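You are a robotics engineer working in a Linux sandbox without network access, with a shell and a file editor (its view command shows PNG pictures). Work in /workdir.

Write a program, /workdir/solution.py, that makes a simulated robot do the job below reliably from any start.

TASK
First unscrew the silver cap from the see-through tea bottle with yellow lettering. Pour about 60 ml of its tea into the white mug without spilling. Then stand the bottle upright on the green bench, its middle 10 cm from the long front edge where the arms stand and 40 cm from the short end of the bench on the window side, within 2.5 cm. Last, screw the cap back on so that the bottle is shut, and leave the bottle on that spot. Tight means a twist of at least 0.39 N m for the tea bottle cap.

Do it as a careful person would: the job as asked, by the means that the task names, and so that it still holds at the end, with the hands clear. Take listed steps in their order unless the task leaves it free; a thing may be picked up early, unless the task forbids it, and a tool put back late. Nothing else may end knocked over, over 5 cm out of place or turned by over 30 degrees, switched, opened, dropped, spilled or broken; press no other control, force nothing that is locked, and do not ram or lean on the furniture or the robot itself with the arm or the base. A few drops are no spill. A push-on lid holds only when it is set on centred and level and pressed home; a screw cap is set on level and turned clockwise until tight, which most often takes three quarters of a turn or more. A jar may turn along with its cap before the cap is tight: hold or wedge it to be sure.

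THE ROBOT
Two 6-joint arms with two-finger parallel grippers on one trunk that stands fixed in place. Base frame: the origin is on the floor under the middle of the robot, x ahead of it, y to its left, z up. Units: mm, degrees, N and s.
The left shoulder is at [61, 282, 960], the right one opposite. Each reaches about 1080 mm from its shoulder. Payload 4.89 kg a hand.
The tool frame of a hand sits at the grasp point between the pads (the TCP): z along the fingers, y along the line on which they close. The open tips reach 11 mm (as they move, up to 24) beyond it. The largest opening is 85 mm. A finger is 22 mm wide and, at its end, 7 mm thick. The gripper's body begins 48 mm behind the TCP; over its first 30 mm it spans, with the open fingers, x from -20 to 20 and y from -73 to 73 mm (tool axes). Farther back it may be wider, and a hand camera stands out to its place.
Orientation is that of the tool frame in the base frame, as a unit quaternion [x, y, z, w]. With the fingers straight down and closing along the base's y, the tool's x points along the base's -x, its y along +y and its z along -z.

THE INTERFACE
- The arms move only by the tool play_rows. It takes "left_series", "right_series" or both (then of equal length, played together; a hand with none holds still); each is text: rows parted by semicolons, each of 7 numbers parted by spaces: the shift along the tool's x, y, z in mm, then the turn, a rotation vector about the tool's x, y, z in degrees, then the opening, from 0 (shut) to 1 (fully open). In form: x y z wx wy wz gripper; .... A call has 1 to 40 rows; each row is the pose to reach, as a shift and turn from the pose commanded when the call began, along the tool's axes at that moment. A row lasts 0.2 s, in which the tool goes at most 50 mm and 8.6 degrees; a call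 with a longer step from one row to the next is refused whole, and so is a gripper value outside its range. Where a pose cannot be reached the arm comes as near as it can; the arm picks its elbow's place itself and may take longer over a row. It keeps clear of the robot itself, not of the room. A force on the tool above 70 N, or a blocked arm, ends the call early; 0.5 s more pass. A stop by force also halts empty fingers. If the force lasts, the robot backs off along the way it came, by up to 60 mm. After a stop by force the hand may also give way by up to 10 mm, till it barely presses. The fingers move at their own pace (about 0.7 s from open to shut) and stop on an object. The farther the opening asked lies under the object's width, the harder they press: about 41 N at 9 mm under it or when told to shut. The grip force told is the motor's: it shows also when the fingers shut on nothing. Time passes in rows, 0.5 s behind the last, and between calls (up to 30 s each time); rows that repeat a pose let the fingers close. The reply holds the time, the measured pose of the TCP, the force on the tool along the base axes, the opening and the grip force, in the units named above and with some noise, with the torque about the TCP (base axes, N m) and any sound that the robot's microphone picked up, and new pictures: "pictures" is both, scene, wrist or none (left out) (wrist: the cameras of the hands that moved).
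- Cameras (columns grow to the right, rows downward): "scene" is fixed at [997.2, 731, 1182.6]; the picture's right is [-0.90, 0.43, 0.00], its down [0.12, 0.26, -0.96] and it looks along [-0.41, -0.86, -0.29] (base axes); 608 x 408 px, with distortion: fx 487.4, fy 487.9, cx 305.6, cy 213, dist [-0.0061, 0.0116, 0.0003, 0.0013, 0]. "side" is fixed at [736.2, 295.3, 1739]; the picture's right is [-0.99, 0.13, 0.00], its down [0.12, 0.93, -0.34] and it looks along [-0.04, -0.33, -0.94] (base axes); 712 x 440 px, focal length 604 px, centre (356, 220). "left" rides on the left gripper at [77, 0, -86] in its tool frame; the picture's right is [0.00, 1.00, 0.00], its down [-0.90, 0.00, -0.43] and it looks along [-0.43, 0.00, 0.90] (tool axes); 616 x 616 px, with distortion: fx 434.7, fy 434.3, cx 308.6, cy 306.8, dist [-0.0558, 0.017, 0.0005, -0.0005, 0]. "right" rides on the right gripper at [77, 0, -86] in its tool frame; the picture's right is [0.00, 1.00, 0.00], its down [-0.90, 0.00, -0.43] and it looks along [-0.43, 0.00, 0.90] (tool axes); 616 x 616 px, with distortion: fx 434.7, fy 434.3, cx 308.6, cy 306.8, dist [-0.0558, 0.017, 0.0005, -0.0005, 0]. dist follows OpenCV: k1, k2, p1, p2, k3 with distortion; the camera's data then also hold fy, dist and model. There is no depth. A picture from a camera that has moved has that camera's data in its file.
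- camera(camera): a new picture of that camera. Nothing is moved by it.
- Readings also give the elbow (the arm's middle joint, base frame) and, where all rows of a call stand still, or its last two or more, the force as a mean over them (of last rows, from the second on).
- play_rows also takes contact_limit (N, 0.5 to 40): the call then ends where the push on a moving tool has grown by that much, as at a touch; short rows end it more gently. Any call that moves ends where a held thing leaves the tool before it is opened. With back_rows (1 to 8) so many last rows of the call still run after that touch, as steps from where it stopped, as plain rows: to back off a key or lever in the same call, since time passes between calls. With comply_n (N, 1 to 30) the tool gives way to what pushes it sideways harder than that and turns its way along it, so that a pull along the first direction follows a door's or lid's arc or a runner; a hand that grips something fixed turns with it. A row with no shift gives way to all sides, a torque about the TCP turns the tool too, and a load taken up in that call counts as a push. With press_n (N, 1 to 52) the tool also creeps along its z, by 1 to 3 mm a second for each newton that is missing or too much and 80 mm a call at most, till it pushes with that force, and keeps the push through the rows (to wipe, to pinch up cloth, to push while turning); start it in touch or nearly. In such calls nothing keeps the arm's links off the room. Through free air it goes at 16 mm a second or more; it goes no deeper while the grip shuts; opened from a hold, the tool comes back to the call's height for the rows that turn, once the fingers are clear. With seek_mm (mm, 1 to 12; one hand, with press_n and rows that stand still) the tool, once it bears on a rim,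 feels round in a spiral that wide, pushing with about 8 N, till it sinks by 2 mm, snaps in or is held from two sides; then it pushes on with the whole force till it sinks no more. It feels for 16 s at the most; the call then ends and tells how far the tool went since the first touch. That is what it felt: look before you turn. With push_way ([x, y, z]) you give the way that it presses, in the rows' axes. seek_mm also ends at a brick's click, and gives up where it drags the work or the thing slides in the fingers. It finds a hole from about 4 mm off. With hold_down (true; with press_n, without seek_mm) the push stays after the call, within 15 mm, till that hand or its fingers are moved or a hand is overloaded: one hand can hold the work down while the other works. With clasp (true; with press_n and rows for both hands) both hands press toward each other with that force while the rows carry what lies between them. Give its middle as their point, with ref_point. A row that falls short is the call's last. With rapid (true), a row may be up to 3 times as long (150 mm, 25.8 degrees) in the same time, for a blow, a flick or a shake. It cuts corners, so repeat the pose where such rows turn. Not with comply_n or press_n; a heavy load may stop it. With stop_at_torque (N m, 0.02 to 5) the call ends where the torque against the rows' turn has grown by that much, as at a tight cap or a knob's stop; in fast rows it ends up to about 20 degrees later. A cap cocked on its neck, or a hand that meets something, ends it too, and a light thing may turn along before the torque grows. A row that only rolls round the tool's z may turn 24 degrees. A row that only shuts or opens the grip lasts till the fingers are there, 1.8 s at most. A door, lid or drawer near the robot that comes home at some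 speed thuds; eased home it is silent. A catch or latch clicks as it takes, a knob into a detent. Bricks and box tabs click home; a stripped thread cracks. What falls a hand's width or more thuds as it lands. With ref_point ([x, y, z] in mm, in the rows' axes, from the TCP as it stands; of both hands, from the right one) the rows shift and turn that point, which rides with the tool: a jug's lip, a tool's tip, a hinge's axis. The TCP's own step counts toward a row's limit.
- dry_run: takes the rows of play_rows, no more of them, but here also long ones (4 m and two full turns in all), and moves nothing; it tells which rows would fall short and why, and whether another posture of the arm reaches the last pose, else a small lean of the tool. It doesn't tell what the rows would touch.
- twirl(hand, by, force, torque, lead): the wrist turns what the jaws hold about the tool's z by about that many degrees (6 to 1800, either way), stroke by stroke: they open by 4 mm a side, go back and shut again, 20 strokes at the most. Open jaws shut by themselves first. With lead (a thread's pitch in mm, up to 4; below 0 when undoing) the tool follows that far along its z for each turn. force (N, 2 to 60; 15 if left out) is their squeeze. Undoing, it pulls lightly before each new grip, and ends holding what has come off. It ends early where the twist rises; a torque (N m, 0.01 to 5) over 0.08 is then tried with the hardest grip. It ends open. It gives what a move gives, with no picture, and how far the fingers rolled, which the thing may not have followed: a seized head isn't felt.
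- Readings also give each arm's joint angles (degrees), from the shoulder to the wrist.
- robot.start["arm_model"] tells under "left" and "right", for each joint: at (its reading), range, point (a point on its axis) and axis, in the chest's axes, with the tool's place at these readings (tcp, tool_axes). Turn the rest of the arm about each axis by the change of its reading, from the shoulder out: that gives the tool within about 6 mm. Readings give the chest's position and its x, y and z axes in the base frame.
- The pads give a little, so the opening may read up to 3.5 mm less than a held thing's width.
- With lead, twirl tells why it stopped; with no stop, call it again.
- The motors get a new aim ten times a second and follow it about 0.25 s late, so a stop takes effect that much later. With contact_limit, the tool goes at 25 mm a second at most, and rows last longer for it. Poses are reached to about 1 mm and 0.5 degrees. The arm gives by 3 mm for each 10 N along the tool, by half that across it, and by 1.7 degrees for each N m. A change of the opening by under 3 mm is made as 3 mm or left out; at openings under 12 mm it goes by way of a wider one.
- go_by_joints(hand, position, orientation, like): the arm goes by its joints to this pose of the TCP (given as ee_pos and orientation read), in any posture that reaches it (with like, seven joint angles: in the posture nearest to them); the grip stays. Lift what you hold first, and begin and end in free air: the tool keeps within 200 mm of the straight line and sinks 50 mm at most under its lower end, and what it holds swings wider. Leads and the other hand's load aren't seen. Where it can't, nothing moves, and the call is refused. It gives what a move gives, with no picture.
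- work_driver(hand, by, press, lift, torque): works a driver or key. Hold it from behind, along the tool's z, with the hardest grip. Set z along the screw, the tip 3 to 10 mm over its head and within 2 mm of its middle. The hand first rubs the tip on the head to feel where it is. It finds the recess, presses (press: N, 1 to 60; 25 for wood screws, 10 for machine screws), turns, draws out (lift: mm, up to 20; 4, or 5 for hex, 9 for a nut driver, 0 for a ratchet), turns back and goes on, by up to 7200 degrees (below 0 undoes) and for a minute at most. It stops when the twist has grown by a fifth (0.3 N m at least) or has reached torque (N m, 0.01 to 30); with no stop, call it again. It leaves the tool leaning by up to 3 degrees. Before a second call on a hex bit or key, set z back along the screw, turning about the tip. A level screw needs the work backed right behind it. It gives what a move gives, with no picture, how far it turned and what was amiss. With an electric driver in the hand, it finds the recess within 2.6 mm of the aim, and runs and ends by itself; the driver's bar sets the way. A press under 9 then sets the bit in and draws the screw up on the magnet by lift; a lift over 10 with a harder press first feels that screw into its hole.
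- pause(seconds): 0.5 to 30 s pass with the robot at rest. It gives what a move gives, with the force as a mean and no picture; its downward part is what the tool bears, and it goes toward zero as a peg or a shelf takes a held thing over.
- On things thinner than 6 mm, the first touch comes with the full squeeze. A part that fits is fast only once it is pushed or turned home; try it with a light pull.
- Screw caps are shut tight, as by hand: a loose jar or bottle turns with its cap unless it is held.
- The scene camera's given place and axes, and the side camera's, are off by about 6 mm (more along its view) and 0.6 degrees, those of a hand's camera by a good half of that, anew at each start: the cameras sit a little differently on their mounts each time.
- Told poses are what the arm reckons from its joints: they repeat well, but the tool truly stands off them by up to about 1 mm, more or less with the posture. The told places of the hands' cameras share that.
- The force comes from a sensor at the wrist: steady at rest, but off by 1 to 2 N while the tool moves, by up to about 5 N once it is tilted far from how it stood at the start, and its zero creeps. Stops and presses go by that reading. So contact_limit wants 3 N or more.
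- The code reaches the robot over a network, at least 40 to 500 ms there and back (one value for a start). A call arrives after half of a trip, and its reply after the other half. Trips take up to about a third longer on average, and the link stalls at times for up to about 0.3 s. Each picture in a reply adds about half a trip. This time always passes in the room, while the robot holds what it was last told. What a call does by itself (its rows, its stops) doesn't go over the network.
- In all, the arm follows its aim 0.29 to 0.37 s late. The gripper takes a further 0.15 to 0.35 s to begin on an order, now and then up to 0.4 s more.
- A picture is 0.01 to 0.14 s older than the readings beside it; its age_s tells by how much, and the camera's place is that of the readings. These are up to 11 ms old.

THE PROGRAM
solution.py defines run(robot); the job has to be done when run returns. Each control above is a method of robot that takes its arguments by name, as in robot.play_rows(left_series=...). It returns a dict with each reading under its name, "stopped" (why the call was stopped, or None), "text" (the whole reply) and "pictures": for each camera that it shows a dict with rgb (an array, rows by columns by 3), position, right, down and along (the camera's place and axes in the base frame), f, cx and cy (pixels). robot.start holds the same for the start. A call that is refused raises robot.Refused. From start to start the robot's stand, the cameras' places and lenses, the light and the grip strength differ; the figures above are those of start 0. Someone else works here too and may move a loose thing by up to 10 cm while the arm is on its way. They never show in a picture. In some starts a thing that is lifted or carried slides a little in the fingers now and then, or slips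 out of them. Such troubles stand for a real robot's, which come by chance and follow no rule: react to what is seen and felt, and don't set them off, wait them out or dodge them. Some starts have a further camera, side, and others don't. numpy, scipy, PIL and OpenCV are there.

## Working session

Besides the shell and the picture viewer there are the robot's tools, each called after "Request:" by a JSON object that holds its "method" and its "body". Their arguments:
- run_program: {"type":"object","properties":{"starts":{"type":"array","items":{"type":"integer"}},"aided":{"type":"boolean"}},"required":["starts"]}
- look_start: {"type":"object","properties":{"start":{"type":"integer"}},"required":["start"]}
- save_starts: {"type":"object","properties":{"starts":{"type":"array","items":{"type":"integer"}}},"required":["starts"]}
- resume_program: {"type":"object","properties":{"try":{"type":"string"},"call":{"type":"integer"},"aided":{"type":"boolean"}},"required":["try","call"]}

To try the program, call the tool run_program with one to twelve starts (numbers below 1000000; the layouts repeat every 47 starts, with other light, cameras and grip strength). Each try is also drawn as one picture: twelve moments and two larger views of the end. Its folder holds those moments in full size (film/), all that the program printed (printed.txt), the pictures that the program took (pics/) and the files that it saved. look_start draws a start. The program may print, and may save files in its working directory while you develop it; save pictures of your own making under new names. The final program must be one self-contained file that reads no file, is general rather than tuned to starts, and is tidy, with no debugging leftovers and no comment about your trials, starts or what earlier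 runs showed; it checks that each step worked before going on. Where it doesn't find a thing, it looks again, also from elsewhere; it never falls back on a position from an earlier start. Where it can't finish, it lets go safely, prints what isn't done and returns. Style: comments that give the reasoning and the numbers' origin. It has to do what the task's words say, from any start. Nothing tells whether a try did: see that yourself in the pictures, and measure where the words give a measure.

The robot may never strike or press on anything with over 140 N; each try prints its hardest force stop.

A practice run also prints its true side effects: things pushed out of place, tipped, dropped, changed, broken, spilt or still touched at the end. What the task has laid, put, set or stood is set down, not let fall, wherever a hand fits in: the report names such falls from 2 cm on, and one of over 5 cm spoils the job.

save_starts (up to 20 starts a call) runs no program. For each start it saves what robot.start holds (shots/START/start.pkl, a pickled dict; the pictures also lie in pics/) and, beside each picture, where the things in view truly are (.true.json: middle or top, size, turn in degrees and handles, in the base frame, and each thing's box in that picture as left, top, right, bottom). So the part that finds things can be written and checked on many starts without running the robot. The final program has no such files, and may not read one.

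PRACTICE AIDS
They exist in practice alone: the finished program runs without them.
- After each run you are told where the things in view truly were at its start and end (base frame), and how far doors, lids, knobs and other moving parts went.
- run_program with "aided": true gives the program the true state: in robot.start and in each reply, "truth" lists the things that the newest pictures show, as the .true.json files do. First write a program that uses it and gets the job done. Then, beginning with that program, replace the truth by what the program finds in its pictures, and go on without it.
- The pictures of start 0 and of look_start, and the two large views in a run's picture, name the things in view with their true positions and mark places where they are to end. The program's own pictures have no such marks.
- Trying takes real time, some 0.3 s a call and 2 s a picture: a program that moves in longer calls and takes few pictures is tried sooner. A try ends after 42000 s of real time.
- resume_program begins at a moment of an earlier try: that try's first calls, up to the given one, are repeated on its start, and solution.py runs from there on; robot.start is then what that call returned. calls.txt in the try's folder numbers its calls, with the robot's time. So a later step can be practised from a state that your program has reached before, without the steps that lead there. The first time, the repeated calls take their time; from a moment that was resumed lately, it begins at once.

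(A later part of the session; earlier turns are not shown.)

```bash
cd /workdir && cut -c1-200 runs/025_start13/printed.txt | grep -v "approach_bottle\|TEA"
```

```text
> get_ready 0.0 call 0
### staged in open_bottle
   p_05_right_seek_bottle 19.2 SHUT_BOTTLE [690.2 -19.2 761. ] q 0.92 ([690.0, -20.0, 850.0], 0)
> lift_bottle 40.1 call 30
> stand_bottle 45.5 call 33 [784.4 -14.2 760.9]
   p_10_left_carry_over 52.0 held SHUT_BOTTLE mid [11.8  0.2  0.4] axis [89.7 -0.2 -0.1] q 0.80 (array([9. , 0.7, 0.6]), 0)
   p_11_left_stand_bottle 58.2 held SHUT_BOTTLE mid [11.6  0.4  0.5] axis [89.8  0.1 -0.2] q 0.84 (array([9.4, 0.7, 0.7]), 1)
   p_12_left_stand_bottle 62.7 held SHUT_BOTTLE mid [11.3  0.3  0.4] axis [89.8  0.2 -0. ] q 0.91 (array([9.4, 1.1, 0.6]), 0)
   stop 66.3 call 44 stopped in row 13 (right hand): the force on the tool changed by as much as was asked; the commanded pose now lies on the row's li [783.6, -14.7, 840.9]
   p_13_left_stand_bottle 67.5 held SHUT_BOTTLE mid [11.6  0.4  0.6] axis [89.9  0.1 -0.1] q 0.90 (array([9.1, 1.7, 1. ]), 0)
> move_bottle 99.0 call 68 [679.7   0.1 760.9]
> lift_bottle 99.0 call 68
> stand_bottle 107.0 call 71 [679.7   0.1 760.9]
   p_19_left_carry_over 113.8 held SHUT_BOTTLE mid [10.6  0.7  0.3] axis [89.7  0.2  0.2] q 0.73 (array([9.1, 0.6, 1.2]), 0)
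   p_20_left_stand_bottle 119.9 held SHUT_BOTTLE mid [10.2  0.4  0.1] axis [89.4  0.6  0.2] q 0.89 (array([8.9, 1.2, 0.4]), 0)
   p_21_left_stand_bottle 124.2 held SHUT_BOTTLE mid [ 9.6  0.1 -0.1] axis [89.3  0.7 -0.1] q 0.93 (array([8.3, 0.5, 0.4]), 0)
   stop 128.0 call 82 stopped in row 13 (right hand): the force on the tool changed by as much as was asked; the commanded pose now lies on the row's li [679.7, 0.5, 841.4]
   p_22_left_stand_bottle 129.1 held SHUT_BOTTLE mid [9.7 0.3 0. ] axis [89.4  0.6  0.1] q 0.94 (array([8.6, 0.6, 0.2]), 0)
> unscrew 160.1 call 105
   p_28_left_grip_cap 169.2 CAP [679.5   0.1 923.5] q 0.99 ([680.0, 0.0, 934.0], 0)
   p_29_left_grip_cap 171.9 CAP [679.5   0.2 923.8] q 0.99 ([680.0, 0.0, 934.0], 0)
     unscrewed left 186.9 [680.    0.5 945.1] F [ 0.5 -0.1  0.1] T [0.0, 0.07, -0.05] w 77.1 39.7 q6 158.5
### staged in lay_cap
   !! moved tea bottle cap [682.0, 1.0, 968.0] [684.0, 1.0, 943.0] tilt 17 193.3
Trouble in trying to unscrew the cap: staged: cap slipped.
> let_go 198.7 call 122
   !! moved tea bottle cap [697.0, 13.0, 945.0] [687.0, 2.0, 944.0] tilt 16 198.7
Trouble in letting go: the left arm fell short (out of reach).
### staged in open_bottle
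> lift_bottle 204.3 call 124
   !! moved tea bottle cap [687.0, 2.0, 944.0] [688.0, 3.0, 973.0] tilt 17 208.7
   !! moved tea bottle cap [688.0, 3.0, 973.0] [688.0, 3.0, 1102.0] tilt 17 210.5
> stand_bottle 213.1 call 127 [773.9   5.4 760.9]
   !! moved tea bottle cap [688.0, 3.0, 1102.0] [783.0, 7.0, 1102.0] tilt 17 216.7
   p_30_left_carry_over 219.7 held OPEN_BOTTLE mid [10.6  0.6  0.7] axis [86.3  0.2  3.7] q 0.76 (array([9.8, 1.5, 1.8]), 3)
   !! moved tea bottle cap [783.0, 7.0, 1102.0] [776.0, 5.0, 1012.0] tilt 13 219.7
   p_31_left_stand_bottle 225.9 held OPEN_BOTTLE mid [9.2 0.2 0.7] axis [86.5 -0.8  3.4] q 0.69 (array([9.7, 1.3, 0.9]), 0)
   !! moved tea bottle cap [776.0, 5.0, 1012.0] [777.0, 5.0, 963.0] tilt 13 225.9
   p_32_left_stand_bottle 230.2 held OPEN_BOTTLE mid [9.2 0.1 1. ] axis [86.6 -0.8  3.3] q 0.75 (array([9.5, 1.5, 1.4]), 0)
   !! moved tea bottle cap [777.0, 5.0, 963.0] [777.0, 5.0, 942.0] tilt 13 230.2
   stop 234.1 call 138 stopped in row 14 (right hand): the force on the tool changed by as much as was asked; the commanded pose now lies on the row's li [773.5, 5.4, 840.7]
   p_33_left_stand_bottle 235.2 held OPEN_BOTTLE mid [10.9  0.   0.9] axis [86.9 -0.6  3.1] q 0.72 (array([9.2, 0.7, 1.9]), 0)
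   p_35_right_seek_bottle 249.4 OPEN_BOTTLE [775.3   8.6 758.6] q 0.72 ([775.0, 4.0, 850.0], 0)
> unscrew 275.2 call 168
   p_41_left_grip_cap 284.2 CAP [781.2   2.1 943.4] q 0.75 ([777.0, 5.0, 942.0], 13)
   p_42_left_grip_cap 286.8 CAP [778.7   2.  940.3] q 0.64 ([777.0, 5.0, 942.0], 13)
   p_43_left_seek 293.5 CAP [ 934.5 -112.5  760.9] q 0.67 ([777.0, 5.0, 942.0], 13)
   p_44_left_seek 297.4 MUG [ 839.6 -151.1  760.7] q 0.91 ([840.0, -168.0, 807.0], 0)
> lift_bottle 297.4 call 182
   !! moved tea bottle cap [777.0, 5.0, 942.0] [777.0, 4.0, 971.0] tilt 13 299.9
   !! slid tea bottle [8.9 1.4 0.4] [ 1.2  1.1 -1.2] tilt 1 z 1000.8 304.3 call 185
   !! moved tea bottle cap [777.0, 4.0, 971.0] [774.0, 3.0, 1094.0] tilt 12 301.7
### staged in pour_down_to
> pour_down_to 304.3 call 185 91.17617935756802
   !! moved tea bottle cap [774.0, 3.0, 1094.0] [835.0, -227.0, 1099.0] tilt 12 304.3
   p_45_left_check_aim 311.3 MUG [ 839.7 -150.4  760.5] q 0.89 ([840.0, -168.0, 807.0], 0)
   p_45_left_check_aim 311.3 held OPEN_BOTTLE mid [-0.2  0.1 -3.4] axis [89.4  0.3 -0.5] q 0.68 (array([ 1.4,  0.9, -1.6]), 1)
   !! slid tea bottle [ 1.2  1.1 -1.2] [-4.   1.  -2.7] tilt 1 z 1014.0 313.2 call 190
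   !! moved tea bottle cap [835.0, -227.0, 1099.0] [838.0, -229.0, 1101.0] tilt 12 311.3
> pour_down_to 314.2 call 191 91.17617935756802
   !! moved tea bottle cap [838.0, -229.0, 1101.0] [877.0, -288.0, 1101.0] tilt 11 314.2
   p_46_left_check_aim 318.4 MUG [ 839.8 -149.7  761. ] q 0.95 ([840.0, -168.0, 807.0], 0)
   p_46_left_check_aim 318.4 held OPEN_BOTTLE mid [-3.9  0.4 -2.8] axis [88.8 -0.6 -1.1] q 0.60 (array([-4.9,  1.1, -2.5]), 1)
   !! moved tea bottle cap [877.0, -287.0, 1101.0] [878.0, -287.0, 1105.0] tilt 12 318.4
   !! moved tea bottle cap [878.0, -287.0, 1105.0] [843.0, -168.0, 922.0] tilt 81 319.9
   p_47_left_check_aim 328.4 MUG [ 839.7 -149.5  761.4] q 0.85 ([840.0, -168.0, 807.0], 0)
   p_47_left_check_aim 328.4 held OPEN_BOTTLE mid [ 4.5 -0.1 -3.1] axis [89.3 -0.1 -0.7] q 0.49 (array([-4.4, -0.6, -3. ]), 81)
   p_48_left_check_aim 331.4 MUG [ 839.3 -149.2  761.8] q 0.82 ([840.0, -168.0, 807.0], 0)
   p_48_left_check_aim 331.4 held OPEN_BOTTLE mid [ 4.2 -0.1 -2.2] axis [89.5  0.1 -0.5] q 0.60 (array([-4.8, -0.6, -2.2]), 81)
   !! moved tea bottle cap [843.0, -168.0, 922.0] [844.0, -175.0, 922.0] tilt 81 331.4
   !! moved tea bottle cap [844.0, -175.0, 922.0] [842.0, -171.0, 913.0] tilt 86 333.2
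   p_49_left_check_aim 338.3 MUG [ 839.2 -149.2  761.7] q 0.81 ([840.0, -168.0, 807.0], 0)
   p_49_left_check_aim 338.3 held OPEN_BOTTLE mid [-22.5  -0.   -2.5] axis [88.7 -0.2 -1.2] q 0.63 (array([-4.9, -1.1, -2.4]), 86)
   !! moved tea bottle cap [842.0, -171.0, 913.0] [837.0, -144.0, 921.0] tilt 86 338.3
   !! moved tea bottle cap [837.0, -144.0, 921.0] [836.0, -142.0, 917.0] tilt 89 341.2
   p_50_left_check_aim 345.4 MUG [ 839.4 -149.4  761.1] q 0.69 ([840.0, -168.0, 807.0], 0)
   p_50_left_check_aim 345.4 held OPEN_BOTTLE mid [ 4.8 -0.1 -4.1] axis [87.7  0.2 -2.3] q 0.53 (array([-5.1, -0.7, -3.1]), 89)
   p_51_left_check_aim 348.5 MUG [ 839.4 -149.8  761. ] q 0.70 ([840.0, -168.0, 807.0], 0)
   p_51_left_check_aim 348.5 held OPEN_BOTTLE mid [-21.3  -0.3  -2.7] axis [88.5  0.3 -1.5] q 0.56 (array([-5.1, -0.2, -3.1]), 89)
Trouble in trying to pour the tea: the mug and the bottle aren't both seen.
> let_go 350.4 call 214
   !! moved tea bottle cap [837.0, -142.0, 917.0] [876.0, -287.0, 1126.0] tilt 1 351.4
   !! moved tea bottle cap [876.0, -287.0, 1126.0] [876.0, -287.0, 1084.0] tilt 1 362.4
> stand_bottle 364.2 call 218 [774.2   5.3 760.9]
   !! moved tea bottle cap [876.0, -287.0, 1084.0] [774.0, 4.0, 1115.0] tilt 1 367.8
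   p_52_left_carry_over 373.0 CAP [ 935.5 -238.9  761.5] q 0.78 ([774.0, 4.0, 1116.0], 1)
   p_52_left_carry_over 373.0 held OPEN_BOTTLE mid [-1.6  0.3 -2.9] axis [87.8 -0.4 -2.2] q 0.75 (array([-4. ,  1.6, -2. ]), 1)
   !! moved tea bottle cap [774.0, 4.0, 1116.0] [775.0, 4.0, 1005.0] tilt 0 373.0
   p_53_left_stand_bottle 380.0 held OPEN_BOTTLE mid [-1.3  0.  -3. ] axis [87.6  0.1 -2.4] q 0.69 (array([-4.7,  1.4, -2.6]), 0)
   !! moved tea bottle cap [775.0, 4.0, 1005.0] [776.0, 6.0, 954.0] tilt 1 380.0
   p_54_left_stand_bottle 384.5 held OPEN_BOTTLE mid [-3.4 -0.  -4.4] axis [86.3  0.1 -3.7] q 0.73 (array([-4.5,  1.3, -1.8]), 1)
   !! moved tea bottle cap [776.0, 6.0, 954.0] [777.0, 5.0, 937.0] tilt 1 384.5
   stop 387.9 call 229 stopped in row 12 (right hand): the force on the tool changed by as much as was asked; the commanded pose now lies on the row's li [777.7, 6.1, 854.9]
   p_55_left_stand_bottle 389.1 held OPEN_BOTTLE mid [-3.3  0.1 -2.8] axis [87.7 -0.3 -2.3] q 0.73 (array([-4.2,  1.5, -2.5]), 1)
   !! moved tea bottle cap [778.0, 5.0, 937.0] [774.0, 4.0, 937.0] tilt 0 389.1
   p_60_left_seek 419.6 MUG [ 840.3 -151.4  760.5] q 0.92 ([840.0, -168.0, 807.0], 0)
> lift_bottle 419.6 call 252
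   !! moved tea bottle cap [774.0, 5.0, 937.0] [775.0, 5.0, 967.0] tilt 0 422.2
   !! moved tea bottle cap [775.0, 5.0, 967.0] [775.0, 5.0, 1097.0] tilt 0 424.0
> pour_down_to 426.6 call 255 91.17617935756802
   !! moved tea bottle cap [775.0, 5.0, 1097.0] [879.0, -288.0, 1099.0] tilt 0 426.6
   p_61_left_check_aim 434.6 MUG [ 839.8 -150.1  761.1] q 0.96 ([840.0, -168.0, 807.0], 0)
   p_61_left_check_aim 434.6 held OPEN_BOTTLE mid [17.4 -0.  -0.8] axis [89.1  0.2  0.9] q 0.59 (array([10. ,  0.8,  1.5]), 0)
   !! moved tea bottle cap [879.0, -288.0, 1099.0] [878.0, -286.0, 1094.0] tilt 1 434.6
   !! moved tea bottle cap [878.0, -286.0, 1094.0] [847.0, -174.0, 920.0] tilt 81 436.3
   p_62_left_check_aim 444.9 MUG [ 839.6 -150.   761.2] q 0.88 ([840.0, -168.0, 807.0], 0)
   p_62_left_check_aim 444.9 held OPEN_BOTTLE mid [19.   0.2 -0.5] axis [88.3  0.2 -1.7] q 0.55 (array([ 9.9, -0. ,  1.2]), 81)
   p_63_left_check_aim 448.1 MUG [ 839.8 -151.   761.4] q 0.86 ([840.0, -168.0, 807.0], 0)
   p_63_left_check_aim 448.1 held OPEN_BOTTLE mid [-26.2  -0.    1.2] axis [89.  -0.3  1. ] q 0.68 (array([ 9.8, -0. ,  1.2]), 81)
   !! moved tea bottle cap [847.0, -174.0, 920.0] [834.0, -134.0, 936.0] tilt 81 448.1
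   !! moved tea bottle cap [834.0, -134.0, 936.0] [831.0, -129.0, 924.0] tilt 86 451.9
   p_64_left_check_aim 457.0 MUG [ 840.  -151.2  760.8] q 0.63 ([840.0, -168.0, 807.0], 0)
   p_64_left_check_aim 457.0 held OPEN_BOTTLE mid [-43.8  -0.1   0.8] axis [88.5  0.1  1.5] q 0.55 (array([ 9.8, -0.5,  0.9]), 86)
   p_65_left_check_aim 460.3 MUG [ 839.7 -151.4  760.6] q 0.62 ([840.0, -168.0, 807.0], 0)
   p_65_left_check_aim 460.3 held OPEN_BOTTLE mid [-32.8  -0.2   0.2] axis [88.   0.2  2. ] q 0.56 (array([ 9.8, -0.5,  0.8]), 86)
Trouble in trying to pour the tea: the mug and the bottle aren't both seen.
> let_go 462.2 call 274
   !! moved tea bottle cap [831.0, -129.0, 924.0] [874.0, -289.0, 1145.0] tilt 1 463.2
   !! moved tea bottle cap [874.0, -289.0, 1145.0] [874.0, -290.0, 1097.0] tilt 1 473.9
> stand_bottle 475.6 call 278 [772.9   5.1 760.9]
   !! moved tea bottle cap [874.0, -290.0, 1097.0] [772.0, 4.0, 1134.0] tilt 1 479.3
   p_66_left_carry_over 484.5 CAP [ 933.3 -232.7  760.6] q 0.88 ([772.0, 4.0, 1134.0], 1)
   p_66_left_carry_over 484.5 held OPEN_BOTTLE mid [12.7  0.3  1.1] axis [89.8  0.  -0.2] q 0.79 (array([9.9, 1.4, 1.1]), 1)
   !! moved tea bottle cap [772.0, 4.0, 1134.0] [774.0, 4.0, 1005.0] tilt 0 484.5
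   p_67_left_stand_bottle 492.2 held OPEN_BOTTLE mid [12.7 -0.   0.6] axis [89.4  0.1 -0.6] q 0.69 (array([9.6, 0.6, 1.7]), 0)
   !! moved tea bottle cap [774.0, 4.0, 1005.0] [774.0, 5.0, 955.0] tilt 1 492.2
   p_68_left_stand_bottle 496.8 held OPEN_BOTTLE mid [11.   0.1  0.8] axis [89.5 -0.1 -0.5] q 0.75 (array([10. ,  0.8,  1. ]), 1)
   !! moved tea bottle cap [774.0, 5.0, 955.0] [774.0, 5.0, 937.0] tilt 1 496.8
   stop 500.4 call 289 stopped in row 12 (right hand): the force on the tool changed by as much as was asked; the commanded pose now lies on the row's li [772.0, 5.5, 840.4]
   p_69_left_stand_bottle 501.5 held OPEN_BOTTLE mid [11.4 -0.   0.7] axis [89.5 -0.3 -0.4] q 0.72 (array([9.7, 1. , 1.7]), 1)
   p_74_left_seek 533.0 MUG [ 839.9 -150.6  760.4] q 0.91 ([840.0, -168.0, 807.0], 0)
> lift_bottle 533.0 call 312
   !! moved tea bottle cap [773.0, 4.0, 937.0] [773.0, 4.0, 966.0] tilt 0 535.5
   !! moved tea bottle cap [773.0, 4.0, 966.0] [772.0, 4.0, 1094.0] tilt 0 537.3
> pour_down_to 539.9 call 315 91.17617935756802
   !! moved tea bottle cap [772.0, 4.0, 1094.0] [875.0, -288.0, 1096.0] tilt 0 539.9
   p_75_left_check_aim 548.1 MUG [ 839.8 -150.5  761. ] q 0.95 ([840.0, -168.0, 807.0], 0)
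   p_75_left_check_aim 548.1 held OPEN_BOTTLE mid [14.3  0.1 -3.4] axis [89.5  0.2  0.5] q 0.58 (array([ 5.9,  1.3, -0.9]), 0)
   !! moved tea bottle cap [875.0, -288.0, 1096.0] [878.0, -287.0, 1093.0] tilt 0 548.1
   !! slid tea bottle [9.  1.2 0. ] [ 5.6 -0.5 -1.4] tilt 81 z 905.7 557.4 call 321
   !! moved tea bottle cap [878.0, -287.0, 1093.0] [848.0, -175.0, 919.0] tilt 81 550.0
   p_76_left_check_aim 558.5 MUG [ 839.6 -150.3  761.5] q 0.89 ([840.0, -168.0, 807.0], 0)
   p_76_left_check_aim 558.5 held OPEN_BOTTLE mid [15.5  0.  -1.8] axis [89.1  0.2 -0.9] q 0.51 (array([ 6.4, -0.7, -1.2]), 81)
   p_77_left_check_aim 561.7 MUG [ 839.4 -150.2  761.9] q 0.87 ([840.0, -168.0, 807.0], 0)
   p_77_left_check_aim 561.7 held OPEN_BOTTLE mid [-27.8  -0.3  -0.7] axis [89.5  0.2  0.4] q 0.66 (array([ 6.7, -0.1, -1.4]), 81)
   !! moved tea bottle cap [848.0, -175.0, 920.0] [834.0, -134.0, 937.0] tilt 81 561.7
   !! moved tea bottle cap [834.0, -134.0, 937.0] [833.0, -131.0, 925.0] tilt 86 565.5
   p_78_left_check_aim 570.5 MUG [ 839.8 -150.7  760.5] q 0.64 ([840.0, -168.0, 807.0], 0)
   p_78_left_check_aim 570.5 held OPEN_BOTTLE mid [-36.8  -0.   -1.4] axis [86.5  0.1  3.5] q 0.55 (array([ 6. , -0.6, -0.6]), 86)
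   p_79_left_check_aim 573.6 MUG [ 839.9 -149.8  760.7] q 0.63 ([840.0, -168.0, 807.0], 0)
   p_79_left_check_aim 573.6 held OPEN_BOTTLE mid [-24.5  -0.   -1.6] axis [89.7 -0.2 -0.3] q 0.59 (array([ 5.9, -0.2, -0.8]), 86)
Trouble in trying to pour the tea: the mug and the bottle aren't both seen.
> let_go 575.6 call 334
   !! moved tea bottle cap [835.0, -133.0, 924.0] [876.0, -288.0, 1137.0] tilt 1 576.6
   !! moved tea bottle cap [876.0, -288.0, 1137.0] [876.0, -288.0, 1091.0] tilt 1 587.2
> stand_bottle 589.0 call 338 [772.7   5.2 760.9]
   !! moved tea bottle cap [876.0, -288.0, 1091.0] [772.0, 4.0, 1126.0] tilt 1 592.6
   p_80_left_carry_over 598.1 CAP [ 859.4 -289.3  760.6] q 0.79 ([772.0, 4.0, 1125.0], 1)
   p_80_left_carry_over 598.1 held OPEN_BOTTLE mid [22.3  0.3 -2.1] axis [89.7  0.3 -0.1] q 0.79 (array([ 3.7,  0.8, -1.8]), 1)
   !! moved tea bottle cap [772.0, 4.0, 1125.0] [773.0, 4.0, 988.0] tilt 1 598.1
   p_81_left_stand_bottle 606.2 held OPEN_BOTTLE mid [ 5.5  0.1 -1.6] axis [89.  -0.2 -0.9] q 0.72 (array([ 3.4,  0.9, -1.1]), 1)
   !! moved tea bottle cap [773.0, 4.0, 989.0] [774.0, 5.0, 955.0] tilt 0 606.2
   p_82_left_stand_bottle 610.0 held OPEN_BOTTLE mid [ 4.5 -0.  -1.6] axis [88.9  0.1 -1.1] q 0.76 (array([ 4. ,  0.7, -1. ]), 0)
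   !! moved tea bottle cap [774.0, 5.0, 955.0] [773.0, 4.0, 937.0] tilt 0 610.0
   stop 613.6 call 349 stopped in row 13 (right hand): the force on the tool changed by as much as was asked; the commanded pose now lies on the row's li [774.0, 5.9, 846.3]
   p_83_left_stand_bottle 614.8 held OPEN_BOTTLE mid [ 5.6  0.  -2.9] axis [87.3 -0.1 -2.6] q 0.74 (array([ 3.6,  1.6, -1.5]), 0)
   p_88_left_seek 645.5 MUG [ 840.1 -151.1  760.5] q 0.91 ([840.0, -168.0, 807.0], 0)
> lift_bottle 645.5 call 372
   !! moved tea bottle cap [773.0, 4.0, 937.0] [774.0, 4.0, 966.0] tilt 0 648.0
   !! moved tea bottle cap [774.0, 4.0, 966.0] [774.0, 4.0, 1096.0] tilt 0 649.8
> pour_down_to 652.4 call 375 91.17617935756802
   !! moved tea bottle cap [774.0, 4.0, 1096.0] [878.0, -289.0, 1098.0] tilt 1 652.4
   p_89_left_check_aim 660.4 MUG [ 840.3 -151.   760.9] q 0.94 ([840.0, -168.0, 807.0], 0)
   p_89_left_check_aim 660.4 held OPEN_BOTTLE mid [17.2 -0.4 -2.6] axis [89.1 -0.5 -0.7] q 0.62 (array([ 9.3,  1.2, -0. ]), 1)
   !! moved tea bottle cap [878.0, -289.0, 1099.0] [881.0, -287.0, 1092.0] tilt 1 660.4
   !! moved tea bottle cap [881.0, -287.0, 1092.0] [851.0, -174.0, 921.0] tilt 81 662.1
   p_90_left_check_aim 670.7 MUG [ 840.2 -151.   761.2] q 0.90 ([840.0, -168.0, 807.0], 0)
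   p_90_left_check_aim 670.7 held OPEN_BOTTLE mid [17.   0.1  0.3] axis [89.7 -0.  -0.3] q 0.50 (array([ 8.7, -0.2,  0.1]), 81)
   p_91_left_check_aim 673.8 MUG [ 840.1 -151.1  761.6] q 0.90 ([840.0, -168.0, 807.0], 0)
   p_91_left_check_aim 673.8 held OPEN_BOTTLE mid [15.3 -0.3  1.8] axis [88.9  0.1  1.1] q 0.65 (array([ 8.8, -0.7,  0.1]), 81)
   !! moved tea bottle cap [851.0, -174.0, 921.0] [843.0, -175.0, 922.0] tilt 81 673.8
   !! moved tea bottle cap [843.0, -175.0, 922.0] [843.0, -171.0, 914.0] tilt 85 675.5
   p_92_left_check_aim 680.6 MUG [ 840. -151.  762.] q 0.81 ([840.0, -168.0, 807.0], 0)
   p_92_left_check_aim 680.6 held OPEN_BOTTLE mid [-12.5  -0.1   0.2] axis [89.2 -0.3  0.8] q 0.64 (array([ 8.6, -0.4, -0.2]), 85)
   !! moved tea bottle cap [843.0, -171.0, 914.0] [837.0, -143.0, 920.0] tilt 85 680.6
   !! moved tea bottle cap [837.0, -143.0, 920.0] [836.0, -141.0, 913.0] tilt 89 683.5
   p_93_left_check_aim 688.0 MUG [ 840.4 -151.3  760.6] q 0.67 ([840.0, -168.0, 807.0], 0)
   p_93_left_check_aim 688.0 held OPEN_BOTTLE mid [-28.9   0.   -0.1] axis [88.5 -0.2  1.5] q 0.56 (array([ 9., -1.,  0.]), 89)
   p_94_left_check_aim 691.1 MUG [ 840.3 -151.3  760.2] q 0.66 ([840.0, -168.0, 807.0], 0)
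   p_94_left_check_aim 691.1 held OPEN_BOTTLE mid [-16.1   0.1   0.8] axis [85.9  0.   4.1] q 0.55 (array([ 8.9, -1. , -0.1]), 89)
Trouble in trying to pour the tea: the mug and the bottle aren't both seen.
> let_go 693.0 call 398
   !! moved tea bottle cap [836.0, -141.0, 914.0] [876.0, -288.0, 1126.0] tilt 1 694.0
   !! moved tea bottle cap [876.0, -288.0, 1126.0] [876.0, -289.0, 1097.0] tilt 1 705.1
> stand_bottle 706.5 call 402 [772.6   5.2 760.9]
   !! slid tea bottle [9.2 1.3 0.1] [ 4.3  1.5 -0.7] tilt 1 z 1023.7 714.1 call 404
   !! moved tea bottle cap [876.0, -289.0, 1097.0] [770.0, 4.0, 1115.0] tilt 1 710.1
   p_95_left_carry_over 715.3 CAP [ 935.5 -238.9  760.9] q 0.81 ([770.0, 4.0, 1115.0], 1)
   p_95_left_carry_over 715.3 held OPEN_BOTTLE mid [ 6.7  0.5 -1.4] axis [89.8 -0.1 -0.2] q 0.76 (array([ 5.2,  1.3, -0.6]), 1)
   !! moved tea bottle cap [770.0, 4.0, 1115.0] [773.0, 4.0, 1006.0] tilt 0 715.3
   p_96_left_stand_bottle 722.1 held OPEN_BOTTLE mid [ 7.9  0.1 -1.4] axis [89.   0.2 -1. ] q 0.69 (array([ 5. ,  0.8, -0.2]), 0)
   !! moved tea bottle cap [773.0, 4.0, 1005.0] [774.0, 5.0, 955.0] tilt 1 722.1
   p_97_left_stand_bottle 726.7 held OPEN_BOTTLE mid [ 6.6 -0.  -1. ] axis [89.1  0.3 -0.8] q 0.75 (array([ 4.7,  1.4, -0.3]), 1)
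   !! moved tea bottle cap [774.0, 5.0, 954.0] [775.0, 4.0, 937.0] tilt 1 726.7
   stop 730.3 call 413 stopped in row 13 (right hand): the force on the tool changed by as much as was asked; the commanded pose now lies on the row's li [773.9, 5.4, 845.4]
   p_98_left_stand_bottle 731.4 held OPEN_BOTTLE mid [ 6.8  0.1 -0.9] axis [89.3 -0.1 -0.7] q 0.72 (array([ 4.6,  1.4, -0.3]), 1)
Not done: pour the tea; stand the bottle on its spot; screw the cap back on; leave the bottle on its spot.
```

```bash
cd /workdir && ls && wc -l src/*.py && cat src/00_head.py src/10_camera.py src/20_models.py
```

```text
_x.py
b1.py
b2.py
b3.py
build.sh
crop.py
dbg.py
dev.py
e1.py
e2.py
e3.py
e4.py
e5.py
e6.py
e7.py
errs.pkl
fcal.py
k2.py
k3.py
k4.py
kin.py
lib0.py
mkx.py
mm.py
mont.py
old
pics
runs
shots
sm.sh
solution.py
src
start0
t1.py
t10.py
t11.py
t12.py
t13.py
t14.py
t15.py
t16.py
t17.py
t18.py
t2.py
t20.py
t21.py
t22.py
t23.py
t24.py
t25.py
t26.py
t27.py
t28.py
t29.py
t3.py
t30.py
t31.py
t32.py
t33.py
t34.py
t35.py
t4.py
t5.py
t6.py
t7.py
t8.py
t9.py
tab.py
v
vis.py
x1.py
x2.py
x3.py
x4.py
x5.py
x6.py
x7.py
x8.py
xh.py
xt.py
zoom.py
   51 src/00_head.py
  132 src/10_camera.py
  123 src/20_models.py
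  115 src/30_find.py
  138 src/40_arm.py
  532 src/50_job.py
   23 src/80_run.py
 1114 total
"""Opens the tea bottle, pours 60 ml into the mug, stands the bottle on its spot and shuts it.

The right hand holds the bottle from the side and pours by rolling. The left hand works the cap
from above, and its camera watches the mug and how the bottle sits in the right hand.
Lengths are in mm, angles in degrees, and a thing's place is the middle of its foot.
"""
import itertools

import cv2
import numpy as np
from scipy.ndimage import gaussian_filter1d, maximum_filter1d
from scipy.spatial.transform import Rotation

UP = np.array([0.0, 0.0, 1.0])

# The robot, from its description and its arm model.
MAX_OPENING = 85.0
CAMERA_PLACE = np.array([77.0, 0.0, -86.0])     # a hand camera in its tool frame
CAMERA_SLANT = 25.5                             # its view leans this far toward the fingers
LEFT_SHOULDER = np.array([60.0, 420.0, 960.0])  # on the left arm's first axis
WRIST_LENGTH = 270.0                            # from the wrist's middle to the TCP
WRIST_REACH = 910.0                             # from the shoulder; the arm is straight at 922

# The job.
SPOT = (100.0, 400.0)       # from the bench's front edge and from its end on the window side
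SPOT_SLACK = 12.0           # half of what is allowed; the other half is for errors of sight
POUR_ML = 60.0
POUR_SLACK = 8.0            # twice the scatter of reading the tea's level before and after
TWIST_WANTED = 0.62         # N m; well over the 0.39 asked, and about how tight the cap comes
TWIST_LEAST = 0.45          # the 0.39 asked plus the sensor's error

# The things, as measured in pictures and with the jaws.
TRIM = 10.5                 # the brown edging round the green mat
BOTTLE_WIDTH = 81.6         # as the jaws read it
CAP_WIDTH = 77.0
BOTTLE_HEIGHT = 180.0
CAP_HEIGHT = 18.0
CAP_SEAT = 164.0            # the shut cap's lower edge above the bottle's foot
THREAD_PITCH = 4.0          # the thread is three quarters of a turn long
MUG_HEIGHT = 95.0
TEA_RADIUS = 42.0
INNER_HEIGHT = 176.0
LIP_STEP = 8.0              # the neck is this much narrower than the body, and dams the tea
SETTLE_TIME = 8.0           # s till the last trickle has died

GRIP_HEIGHT = 80.0          # above the bottle's centre of mass, and the wrist clears the bench
APPROACH_YAW = 15.0         # the right hand comes a little from its own side
CARRY_HEIGHT = 160.0        # the foot clears the mug and the pail even if it slides by 50 mm
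CAP_CARRY = 235.0           # the left TCP's height at which the cap passes over the bottle
HAND_ROOM = 120.0           # the bottle's radius, the left hand's and 10 mm to spare
HELD_UPRIGHT = np.array([1.0, 0.0, 0.0])        # the bottle's axis in the right hand's frame
# ---------------------------------------------------------------- cameras and outline fitting

def unit(v):
    return v / np.linalg.norm(v, axis=-1, keepdims=True)


def turn(rotvec_deg):
    return Rotation.from_rotvec(rotvec_deg, degrees=True).as_matrix()


class View:
    """One picture with its camera. `axes` holds right, down and along as columns."""

    def __init__(self, picture):
        self.rgb = np.asarray(picture["rgb"])
        self.place = np.array(picture["position"], float)
        self.axes = np.column_stack([picture[k] for k in ("right", "down", "along")])
        self.f = np.array([picture["f"], picture.get("fy", picture["f"])], float)
        self.centre = np.array([picture["cx"], picture["cy"]], float)
        self.dist = np.array(picture.get("dist", np.zeros(5)), float)
        self.free = np.ones(self.rgb.shape[:2], np.float32)      # 0 where the own hand is in the way
        self.smooth = cv2.GaussianBlur(self.rgb.astype(np.float32), (0, 0), 0.8)
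        # On a log scale an edge has the same strength in dim and in bright light.
        self.log = np.log(self.smooth + 20.0)
        self.grey = self.log.mean(axis=2)

    def project(self, points):
        local = (points - self.place) @ self.axes
        depth = np.maximum(local[..., 2], 1.0)
        x, y = np.clip(local[..., 0] / depth, -2, 2), np.clip(local[..., 1] / depth, -2, 2)
        k1, k2, p1, p2, k3 = self.dist
        r2 = x * x + y * y
        k = 1 + r2 * (k1 + r2 * (k2 + r2 * k3))
        bent = np.stack([x * k + 2 * p1 * x * y + p2 * (r2 + 2 * x * x),
                         y * k + p1 * (r2 + 2 * y * y) + 2 * p2 * x * y], axis=-1)
        return bent * self.f + self.centre

    def on_plane(self, pixels, height):
        """Where the lines of sight through these pixels meet a level plane."""
        lens = np.array([[self.f[0], 0, self.centre[0]], [0, self.f[1], self.centre[1]], [0, 0, 1]])
        flat = cv2.undistortPoints(pixels.reshape(-1, 1, 2).astype(float), lens, self.dist)[:, 0]
        rays = np.column_stack([flat, np.ones(len(flat))]) @ self.axes.T
        return self.place + rays * (height - self.place[2]) / np.minimum(rays[:, 2:], -1e-3)

    def ratio(self, a, b):
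        """The log ratio of two colour channels (0 red, 1 green, 2 blue), which shade leaves alone."""
        return self.log[..., a] - self.log[..., b]


def sample(image, pixels, border=cv2.BORDER_REPLICATE):
    """The image's values at any array of (column, row) positions."""
    flat = pixels.reshape(-1, 2).astype(np.float32)
    count = len(flat)
    flat = np.vstack([flat, np.zeros((-count % 1024, 2), np.float32)])    # remap wants a grid
    values = cv2.remap(image, flat.reshape(-1, 1024, 2), None, cv2.INTER_LINEAR, borderMode=border)
    return values.reshape((-1,) + image.shape[2:])[:count].reshape(pixels.shape[:-1] + image.shape[2:])


class Outline:
    """Fits a model's edges to a picture.

    model(params) takes rows of parameters and gives, for each row, the edge points, their
    tangents and a direction out of the thing (all in 3D), and which points count. `looks` gives
    for each point the mix of log red, green and blue that is higher inside (zeros: any change).
    """
    STRONG = 0.04       # a slope per pixel that is surely an edge: four times the grain's

    def __init__(self, view, model, looks):
        self.view, self.model, self.looks = view, model, looks

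    def pixels(self, params):
        points, tangents, outward, counts = self.model(np.atleast_2d(params))
        at = self.view.project(points)
        along = self.view.project(points + 0.5 * tangents) - at
        normal = unit(np.stack([along[..., 1], -along[..., 0]], axis=-1) + 1e-9)
        side = np.sum((self.view.project(points + 0.5 * outward) - at) * normal, axis=-1)
        seen = counts & (sample(self.view.free, at, cv2.BORDER_CONSTANT) > 0.99)
        return at, normal * np.where(side < 0, -1, 1)[..., None], seen

    def slope(self, at, normal, reach, looks):
        """How steeply the colour changes across the edge, per pixel."""
        step = sample(self.view.log, at - reach * normal) - sample(self.view.log, at + reach * normal)
        step = step / (2 * min(reach, 1.5))          # an edge is about 3 px wide
        return np.where(looks.any(axis=-1), (looks * step).sum(axis=-1), np.sqrt((step ** 2).mean(axis=-1)))

    def score(self, params, reach=1.0):
        """For each row, the share of the visible outline that lies on an edge."""
        at, normal, seen = self.pixels(params)
        hit = np.clip(self.slope(at, normal, reach, self.looks) / self.STRONG, 0, 1)
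        return (hit * seen).sum(axis=-1) / np.maximum(seen.sum(axis=-1), 0.25 * seen.shape[-1])

    def refine(self, params, prior, spread, reaches=(5, 3, 2, 2)):
        """Gauss-Newton steps onto the nearest good edges; `spread` is the prior's uncertainty."""
        params, spread = np.array(params, float), np.asarray(spread, float)
        for reach in reaches:
            nudged = np.vstack([params, params + 0.01 * np.eye(len(params))])
            at, normal, seen = self.pixels(nudged)
            jacobian = np.sum((at[1:] - at[0]) * normal[0], axis=-1).T / 0.01
            offsets = np.arange(-reach, reach + 0.01, 0.25)
            line = at[0][:, None] + offsets[:, None] * normal[0][:, None]
            slope = self.slope(line, normal[0][:, None], 0.75, self.looks[:, None])
            peak = np.zeros(slope.shape, bool)
            peak[:, 1:-1] = (slope[:, 1:-1] >= slope[:, :-2]) & (slope[:, 1:-1] >= slope[:, 2:])
            merit = peak * np.sqrt(np.maximum(slope, 0)) * np.exp(-0.5 * (offsets / reach) ** 2)
            best = merit.argmax(axis=1)
            miss = offsets[best]
            rows = np.arange(len(best))
            trust = seen[0] * (merit[rows, best] > 0) * np.clip(slope[rows, best] / self.STRONG, 0, 1)
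            change = np.zeros(len(params))
            for _ in range(6):                       # reweighting drops points on foreign edges
                weight = trust / (1 + ((miss - jacobian @ change) / (0.3 * reach)) ** 2)
                change = np.linalg.solve((jacobian.T * weight) @ jacobian + np.diag(spread ** -2.0),
                                         (jacobian.T * weight) @ miss + (prior - params) / spread ** 2)
            params += change
        return params

    def search(self, prior, spread, candidates, reach=2.5, keep=6):
        """Refines the best few of the candidates; gives the winner and its score."""
        prior, candidates = np.asarray(prior, float), np.asarray(candidates, float)
        scores = np.concatenate([self.score(candidates[i:i + 400], reach)
                                 for i in range(0, len(candidates), 400)])
        reaches = (2 * reach, reach, 2, 2)
        fits = np.array([self.refine(c, prior, spread, reaches)
                         for c in candidates[np.argsort(-scores)[:keep]]])
        scores = self.score(fits)
        return fits[scores.argmax()], float(scores.max())


def grid(centre, *ranges):
    """All combinations of offsets from `centre`; a range is (half width, step) or None."""
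    axes = [[0.0] if r is None else np.arange(-r[0], r[0] + 1e-6, r[1]) for r in ranges]
    return np.asarray(centre, float) + np.array(list(itertools.product(*axes)))
# ---------------------------------------------------------------- what the things look like

ANY, LIGHTER, DARKER = np.zeros(3), np.full(3, 1 / 3), np.full(3, -1 / 3)
SMOKY = np.array([1.0, -2.0, 0.0])      # darker, and less green where the bottle mirrors the room
REDDER = np.array([0.4, 0.0, 0.0])      # the bottle's floor against the mat, too strong to count in full


def finger_edges():
    """The sharp edges of the two open finger pads in the tool frame, as measured in pictures."""
    edges = [((-11, 42.5, -20), (-11, 42.5, 4), (-1, 0, 0), DARKER, 14),        # pad, far edge
             ((-6, 42.5, 10.2), (6, 42.5, 10.2), (0, 0, 1), DARKER, 8),         # pad, tip
             ((11, 43.75, -24), (11, 43.75, 5), (0, -1, 0), LIGHTER, 12),       # strip, inner edge
             ((11, 49, -24), (11, 49, -10), (0, 1, 0), LIGHTER, 6),             # strip, outer edge
             ((11, 44.5, 6.9), (11, 48.2, 6.9), (0, 0, 1), ANY, 5),             # strip, tip
             ((7.7, 44.5, -27.8), (7.7, 48.2, -27.8), (-1, 0, 0), LIGHTER, 6)]  # strip, heel
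    rows = []
    for start, end, outward, look, count in edges:
        for mirror in np.array([[1, 1, 1], [1, -1, 1]]):
            rows += [[p * mirror, unit(np.subtract(end, start)) * mirror, outward * mirror, look]
                     for p in np.linspace(start, end, count)]
    return np.array(rows).swapaxes(0, 1)


def mount_error(view, tcp, tool):
    """How far the told place of a hand camera is off, from where its own open fingers show.

    The told place is off by some 3 mm, but the jaws pass the bottle with only 1 mm a side.
    Gives a shift and a turn in the tool's axes, and the score of the fit.
    """
    points, tangents, outward, looks = finger_edges()
    camera = (view.place - tcp) @ tool

    def model(params):
        moved = (points - camera - params[:, None, :3]) @ turn(params[:, 3:]) + camera
        return tcp + moved @ tool.T, tangents @ tool.T, outward @ tool.T, True

    candidates = grid(np.zeros(6), (10, 1), (7, 1), (14, 2), None, None, None)
    return Outline(view, model, looks).search(np.zeros(6), [3, 2.5, 4.5, 0.35, 0.35, 0.35], candidates,
                                              reach=4, keep=12)


def hand_mask(view, tcp, tool, opening):
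    """1 where the picture is free of this hand's fingers and palm."""
    free = np.ones(view.rgb.shape[:2], np.uint8)
    half, tip = opening / 2, 12 + 0.4 * (MAX_OPENING - opening)
    pad = [(x, half + y, z) for x in (-12, 12) for y, z in ((-0.7, tip), (8, tip), (-0.7, -30), (22, -8), (35, -45))]
    link = [(x, y, z) for x in (-20, 20) for y, z in ((half + 5, -27), (half + 18, -30), (22, -55), (75, -55))]
    palm = [(x, y, z) for x in (-20, 20) for y in (-30, 30) for z in (-52, -60)]
    for part in (pad, link, palm):
        for mirror in ((1, 1, 1), (1, -1, 1)):
            pixels = view.project(tcp + (np.array(part) * mirror) @ tool.T)
            cv2.fillConvexPoly(free, cv2.convexHull(pixels.round().astype(np.int32)), 0)
    return free.astype(np.float32)


def amber(view):
    """Tea: far redder than blue, and redder than green, which the yellow cloth and letters aren't."""
    return (view.ratio(0, 2) > 0.7) & (view.ratio(0, 1) > 0.1) & (view.ratio(1, 2) > 0.45)


def pale(view):
    """White or silver: little colour, and lighter than most of the picture."""
    return (np.ptp(view.log, axis=2) < 0.3) & (view.grey > np.median(view.grey))


class Lathe:
    """The outline of a turned shape, from any side.

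    `walls` are (radius, height) pairs joined by a surface whose two outlines show; `rings` are
    circular edges, with the span of their angle counted from the side that faces the camera.
    Both end with their number of points and how they look inside. `patch` marks a colour that
    shows on the axis at `patch_height`, which tells where to try the outline.
    """

    def __init__(self, walls, rings, patch, patch_height):
        self.patch, self.patch_height = patch, patch_height
        rows = []
        for (r0, h0), (r1, h1), count, look in walls:
            lean = (r0 - r1) / (h1 - h0)
            rows += [(r, h, lean, side, *look) for side in (-1, 1)
                     for r, h in np.linspace((r0, h0), (r1, h1), count)]
        self.wall_count = len(rows)
        for r, h, (first, last), count, look in rings:
            rows += [(r, h, 0, angle, *look) for angle in np.radians(np.linspace(first, last, count))]
        rows = np.array(rows)
        (self.radius, self.height, self.lean, self.angle), self.looks = rows[:, :4].T, rows[:, 4:]

    def edges(self, view, foot, axis):
        """Edge points for rows of foot points and axes, as Outline wants them."""
        foot, axis = np.broadcast_arrays(foot[:, None], np.atleast_2d(axis)[:, None])
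        sight = view.place - foot
        above = np.sum(sight * axis, axis=-1)
        level = sight - above[..., None] * axis
        front = unit(level)
        # A wall's outline lies where the line of sight grazes it.
        graze = (self.radius - self.lean * (above - self.height)) / np.linalg.norm(level, axis=-1)
        wall = np.arange(len(self.radius)) < self.wall_count
        angle = np.where(wall, self.angle * np.arccos(np.clip(graze, -1, 1)), self.angle)[..., None]
        radial = np.cos(angle) * front + np.sin(angle) * np.cross(axis, front)
        points = foot + self.height[:, None] * axis + self.radius[:, None] * radial
        outward = radial + self.lean[:, None] * axis
        tangents = np.where(wall[:, None], unit(np.cross(outward, view.place - points)), np.cross(axis, radial))
        # The far side of a ring shows only from above it.
        shows = np.where(wall, np.abs(graze) < 0.97, (np.cos(self.angle) > 0) | (above > self.height + 10))
        return points, tangents, outward, shows

    def outline(self, view, placed):
        """`placed` turns rows of parameters into foot points and axes."""
        return Outline(view, lambda params: self.edges(view, *placed(params)), self.looks)


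# Sizes as measured in close pictures.
BODY_WALLS = [((42.2, 8), (42.2, 150), 30, SMOKY), ((40.9, 155), (36.9, 159), 3, SMOKY)]
BODY_RINGS = [(40.8, 1, (-75, 75), 16, SMOKY), (40, 4.7, (-70, 70), 16, REDDER)]
OPEN_BOTTLE = Lathe(BODY_WALLS + [((35.3, 162), (35.3, 178), 5, SMOKY)],
                    BODY_RINGS + [(34.8, 179.7, (0, 345), 24, ANY)], amber, 10)
SHUT_BOTTLE = Lathe(BODY_WALLS + [((39.9, 165), (39.9, 179), 4, ANY)],
                    BODY_RINGS + [(39.7, 180.7, (0, 345), 24, ANY), (39.7, 163, (-75, 75), 12, ANY)], amber, 10)
MUG = Lathe([((39.6, 8), (39.6, 90), 12, LIGHTER)],
            [(39.6, 94.7, (110, 250), 20, LIGHTER), (35.7, 94.7, (0, 345), 24, DARKER),
             (38, 2, (-60, 60), 12, LIGHTER)], pale, 80)
CAP = Lathe([], [(39.2, 18, (90, 270), 30, LIGHTER), (39.2, 18, (-80, 80), 20, ANY),
                 (39.5, 0, (-50, 50), 12, ANY)], pale, CAP_HEIGHT)
```

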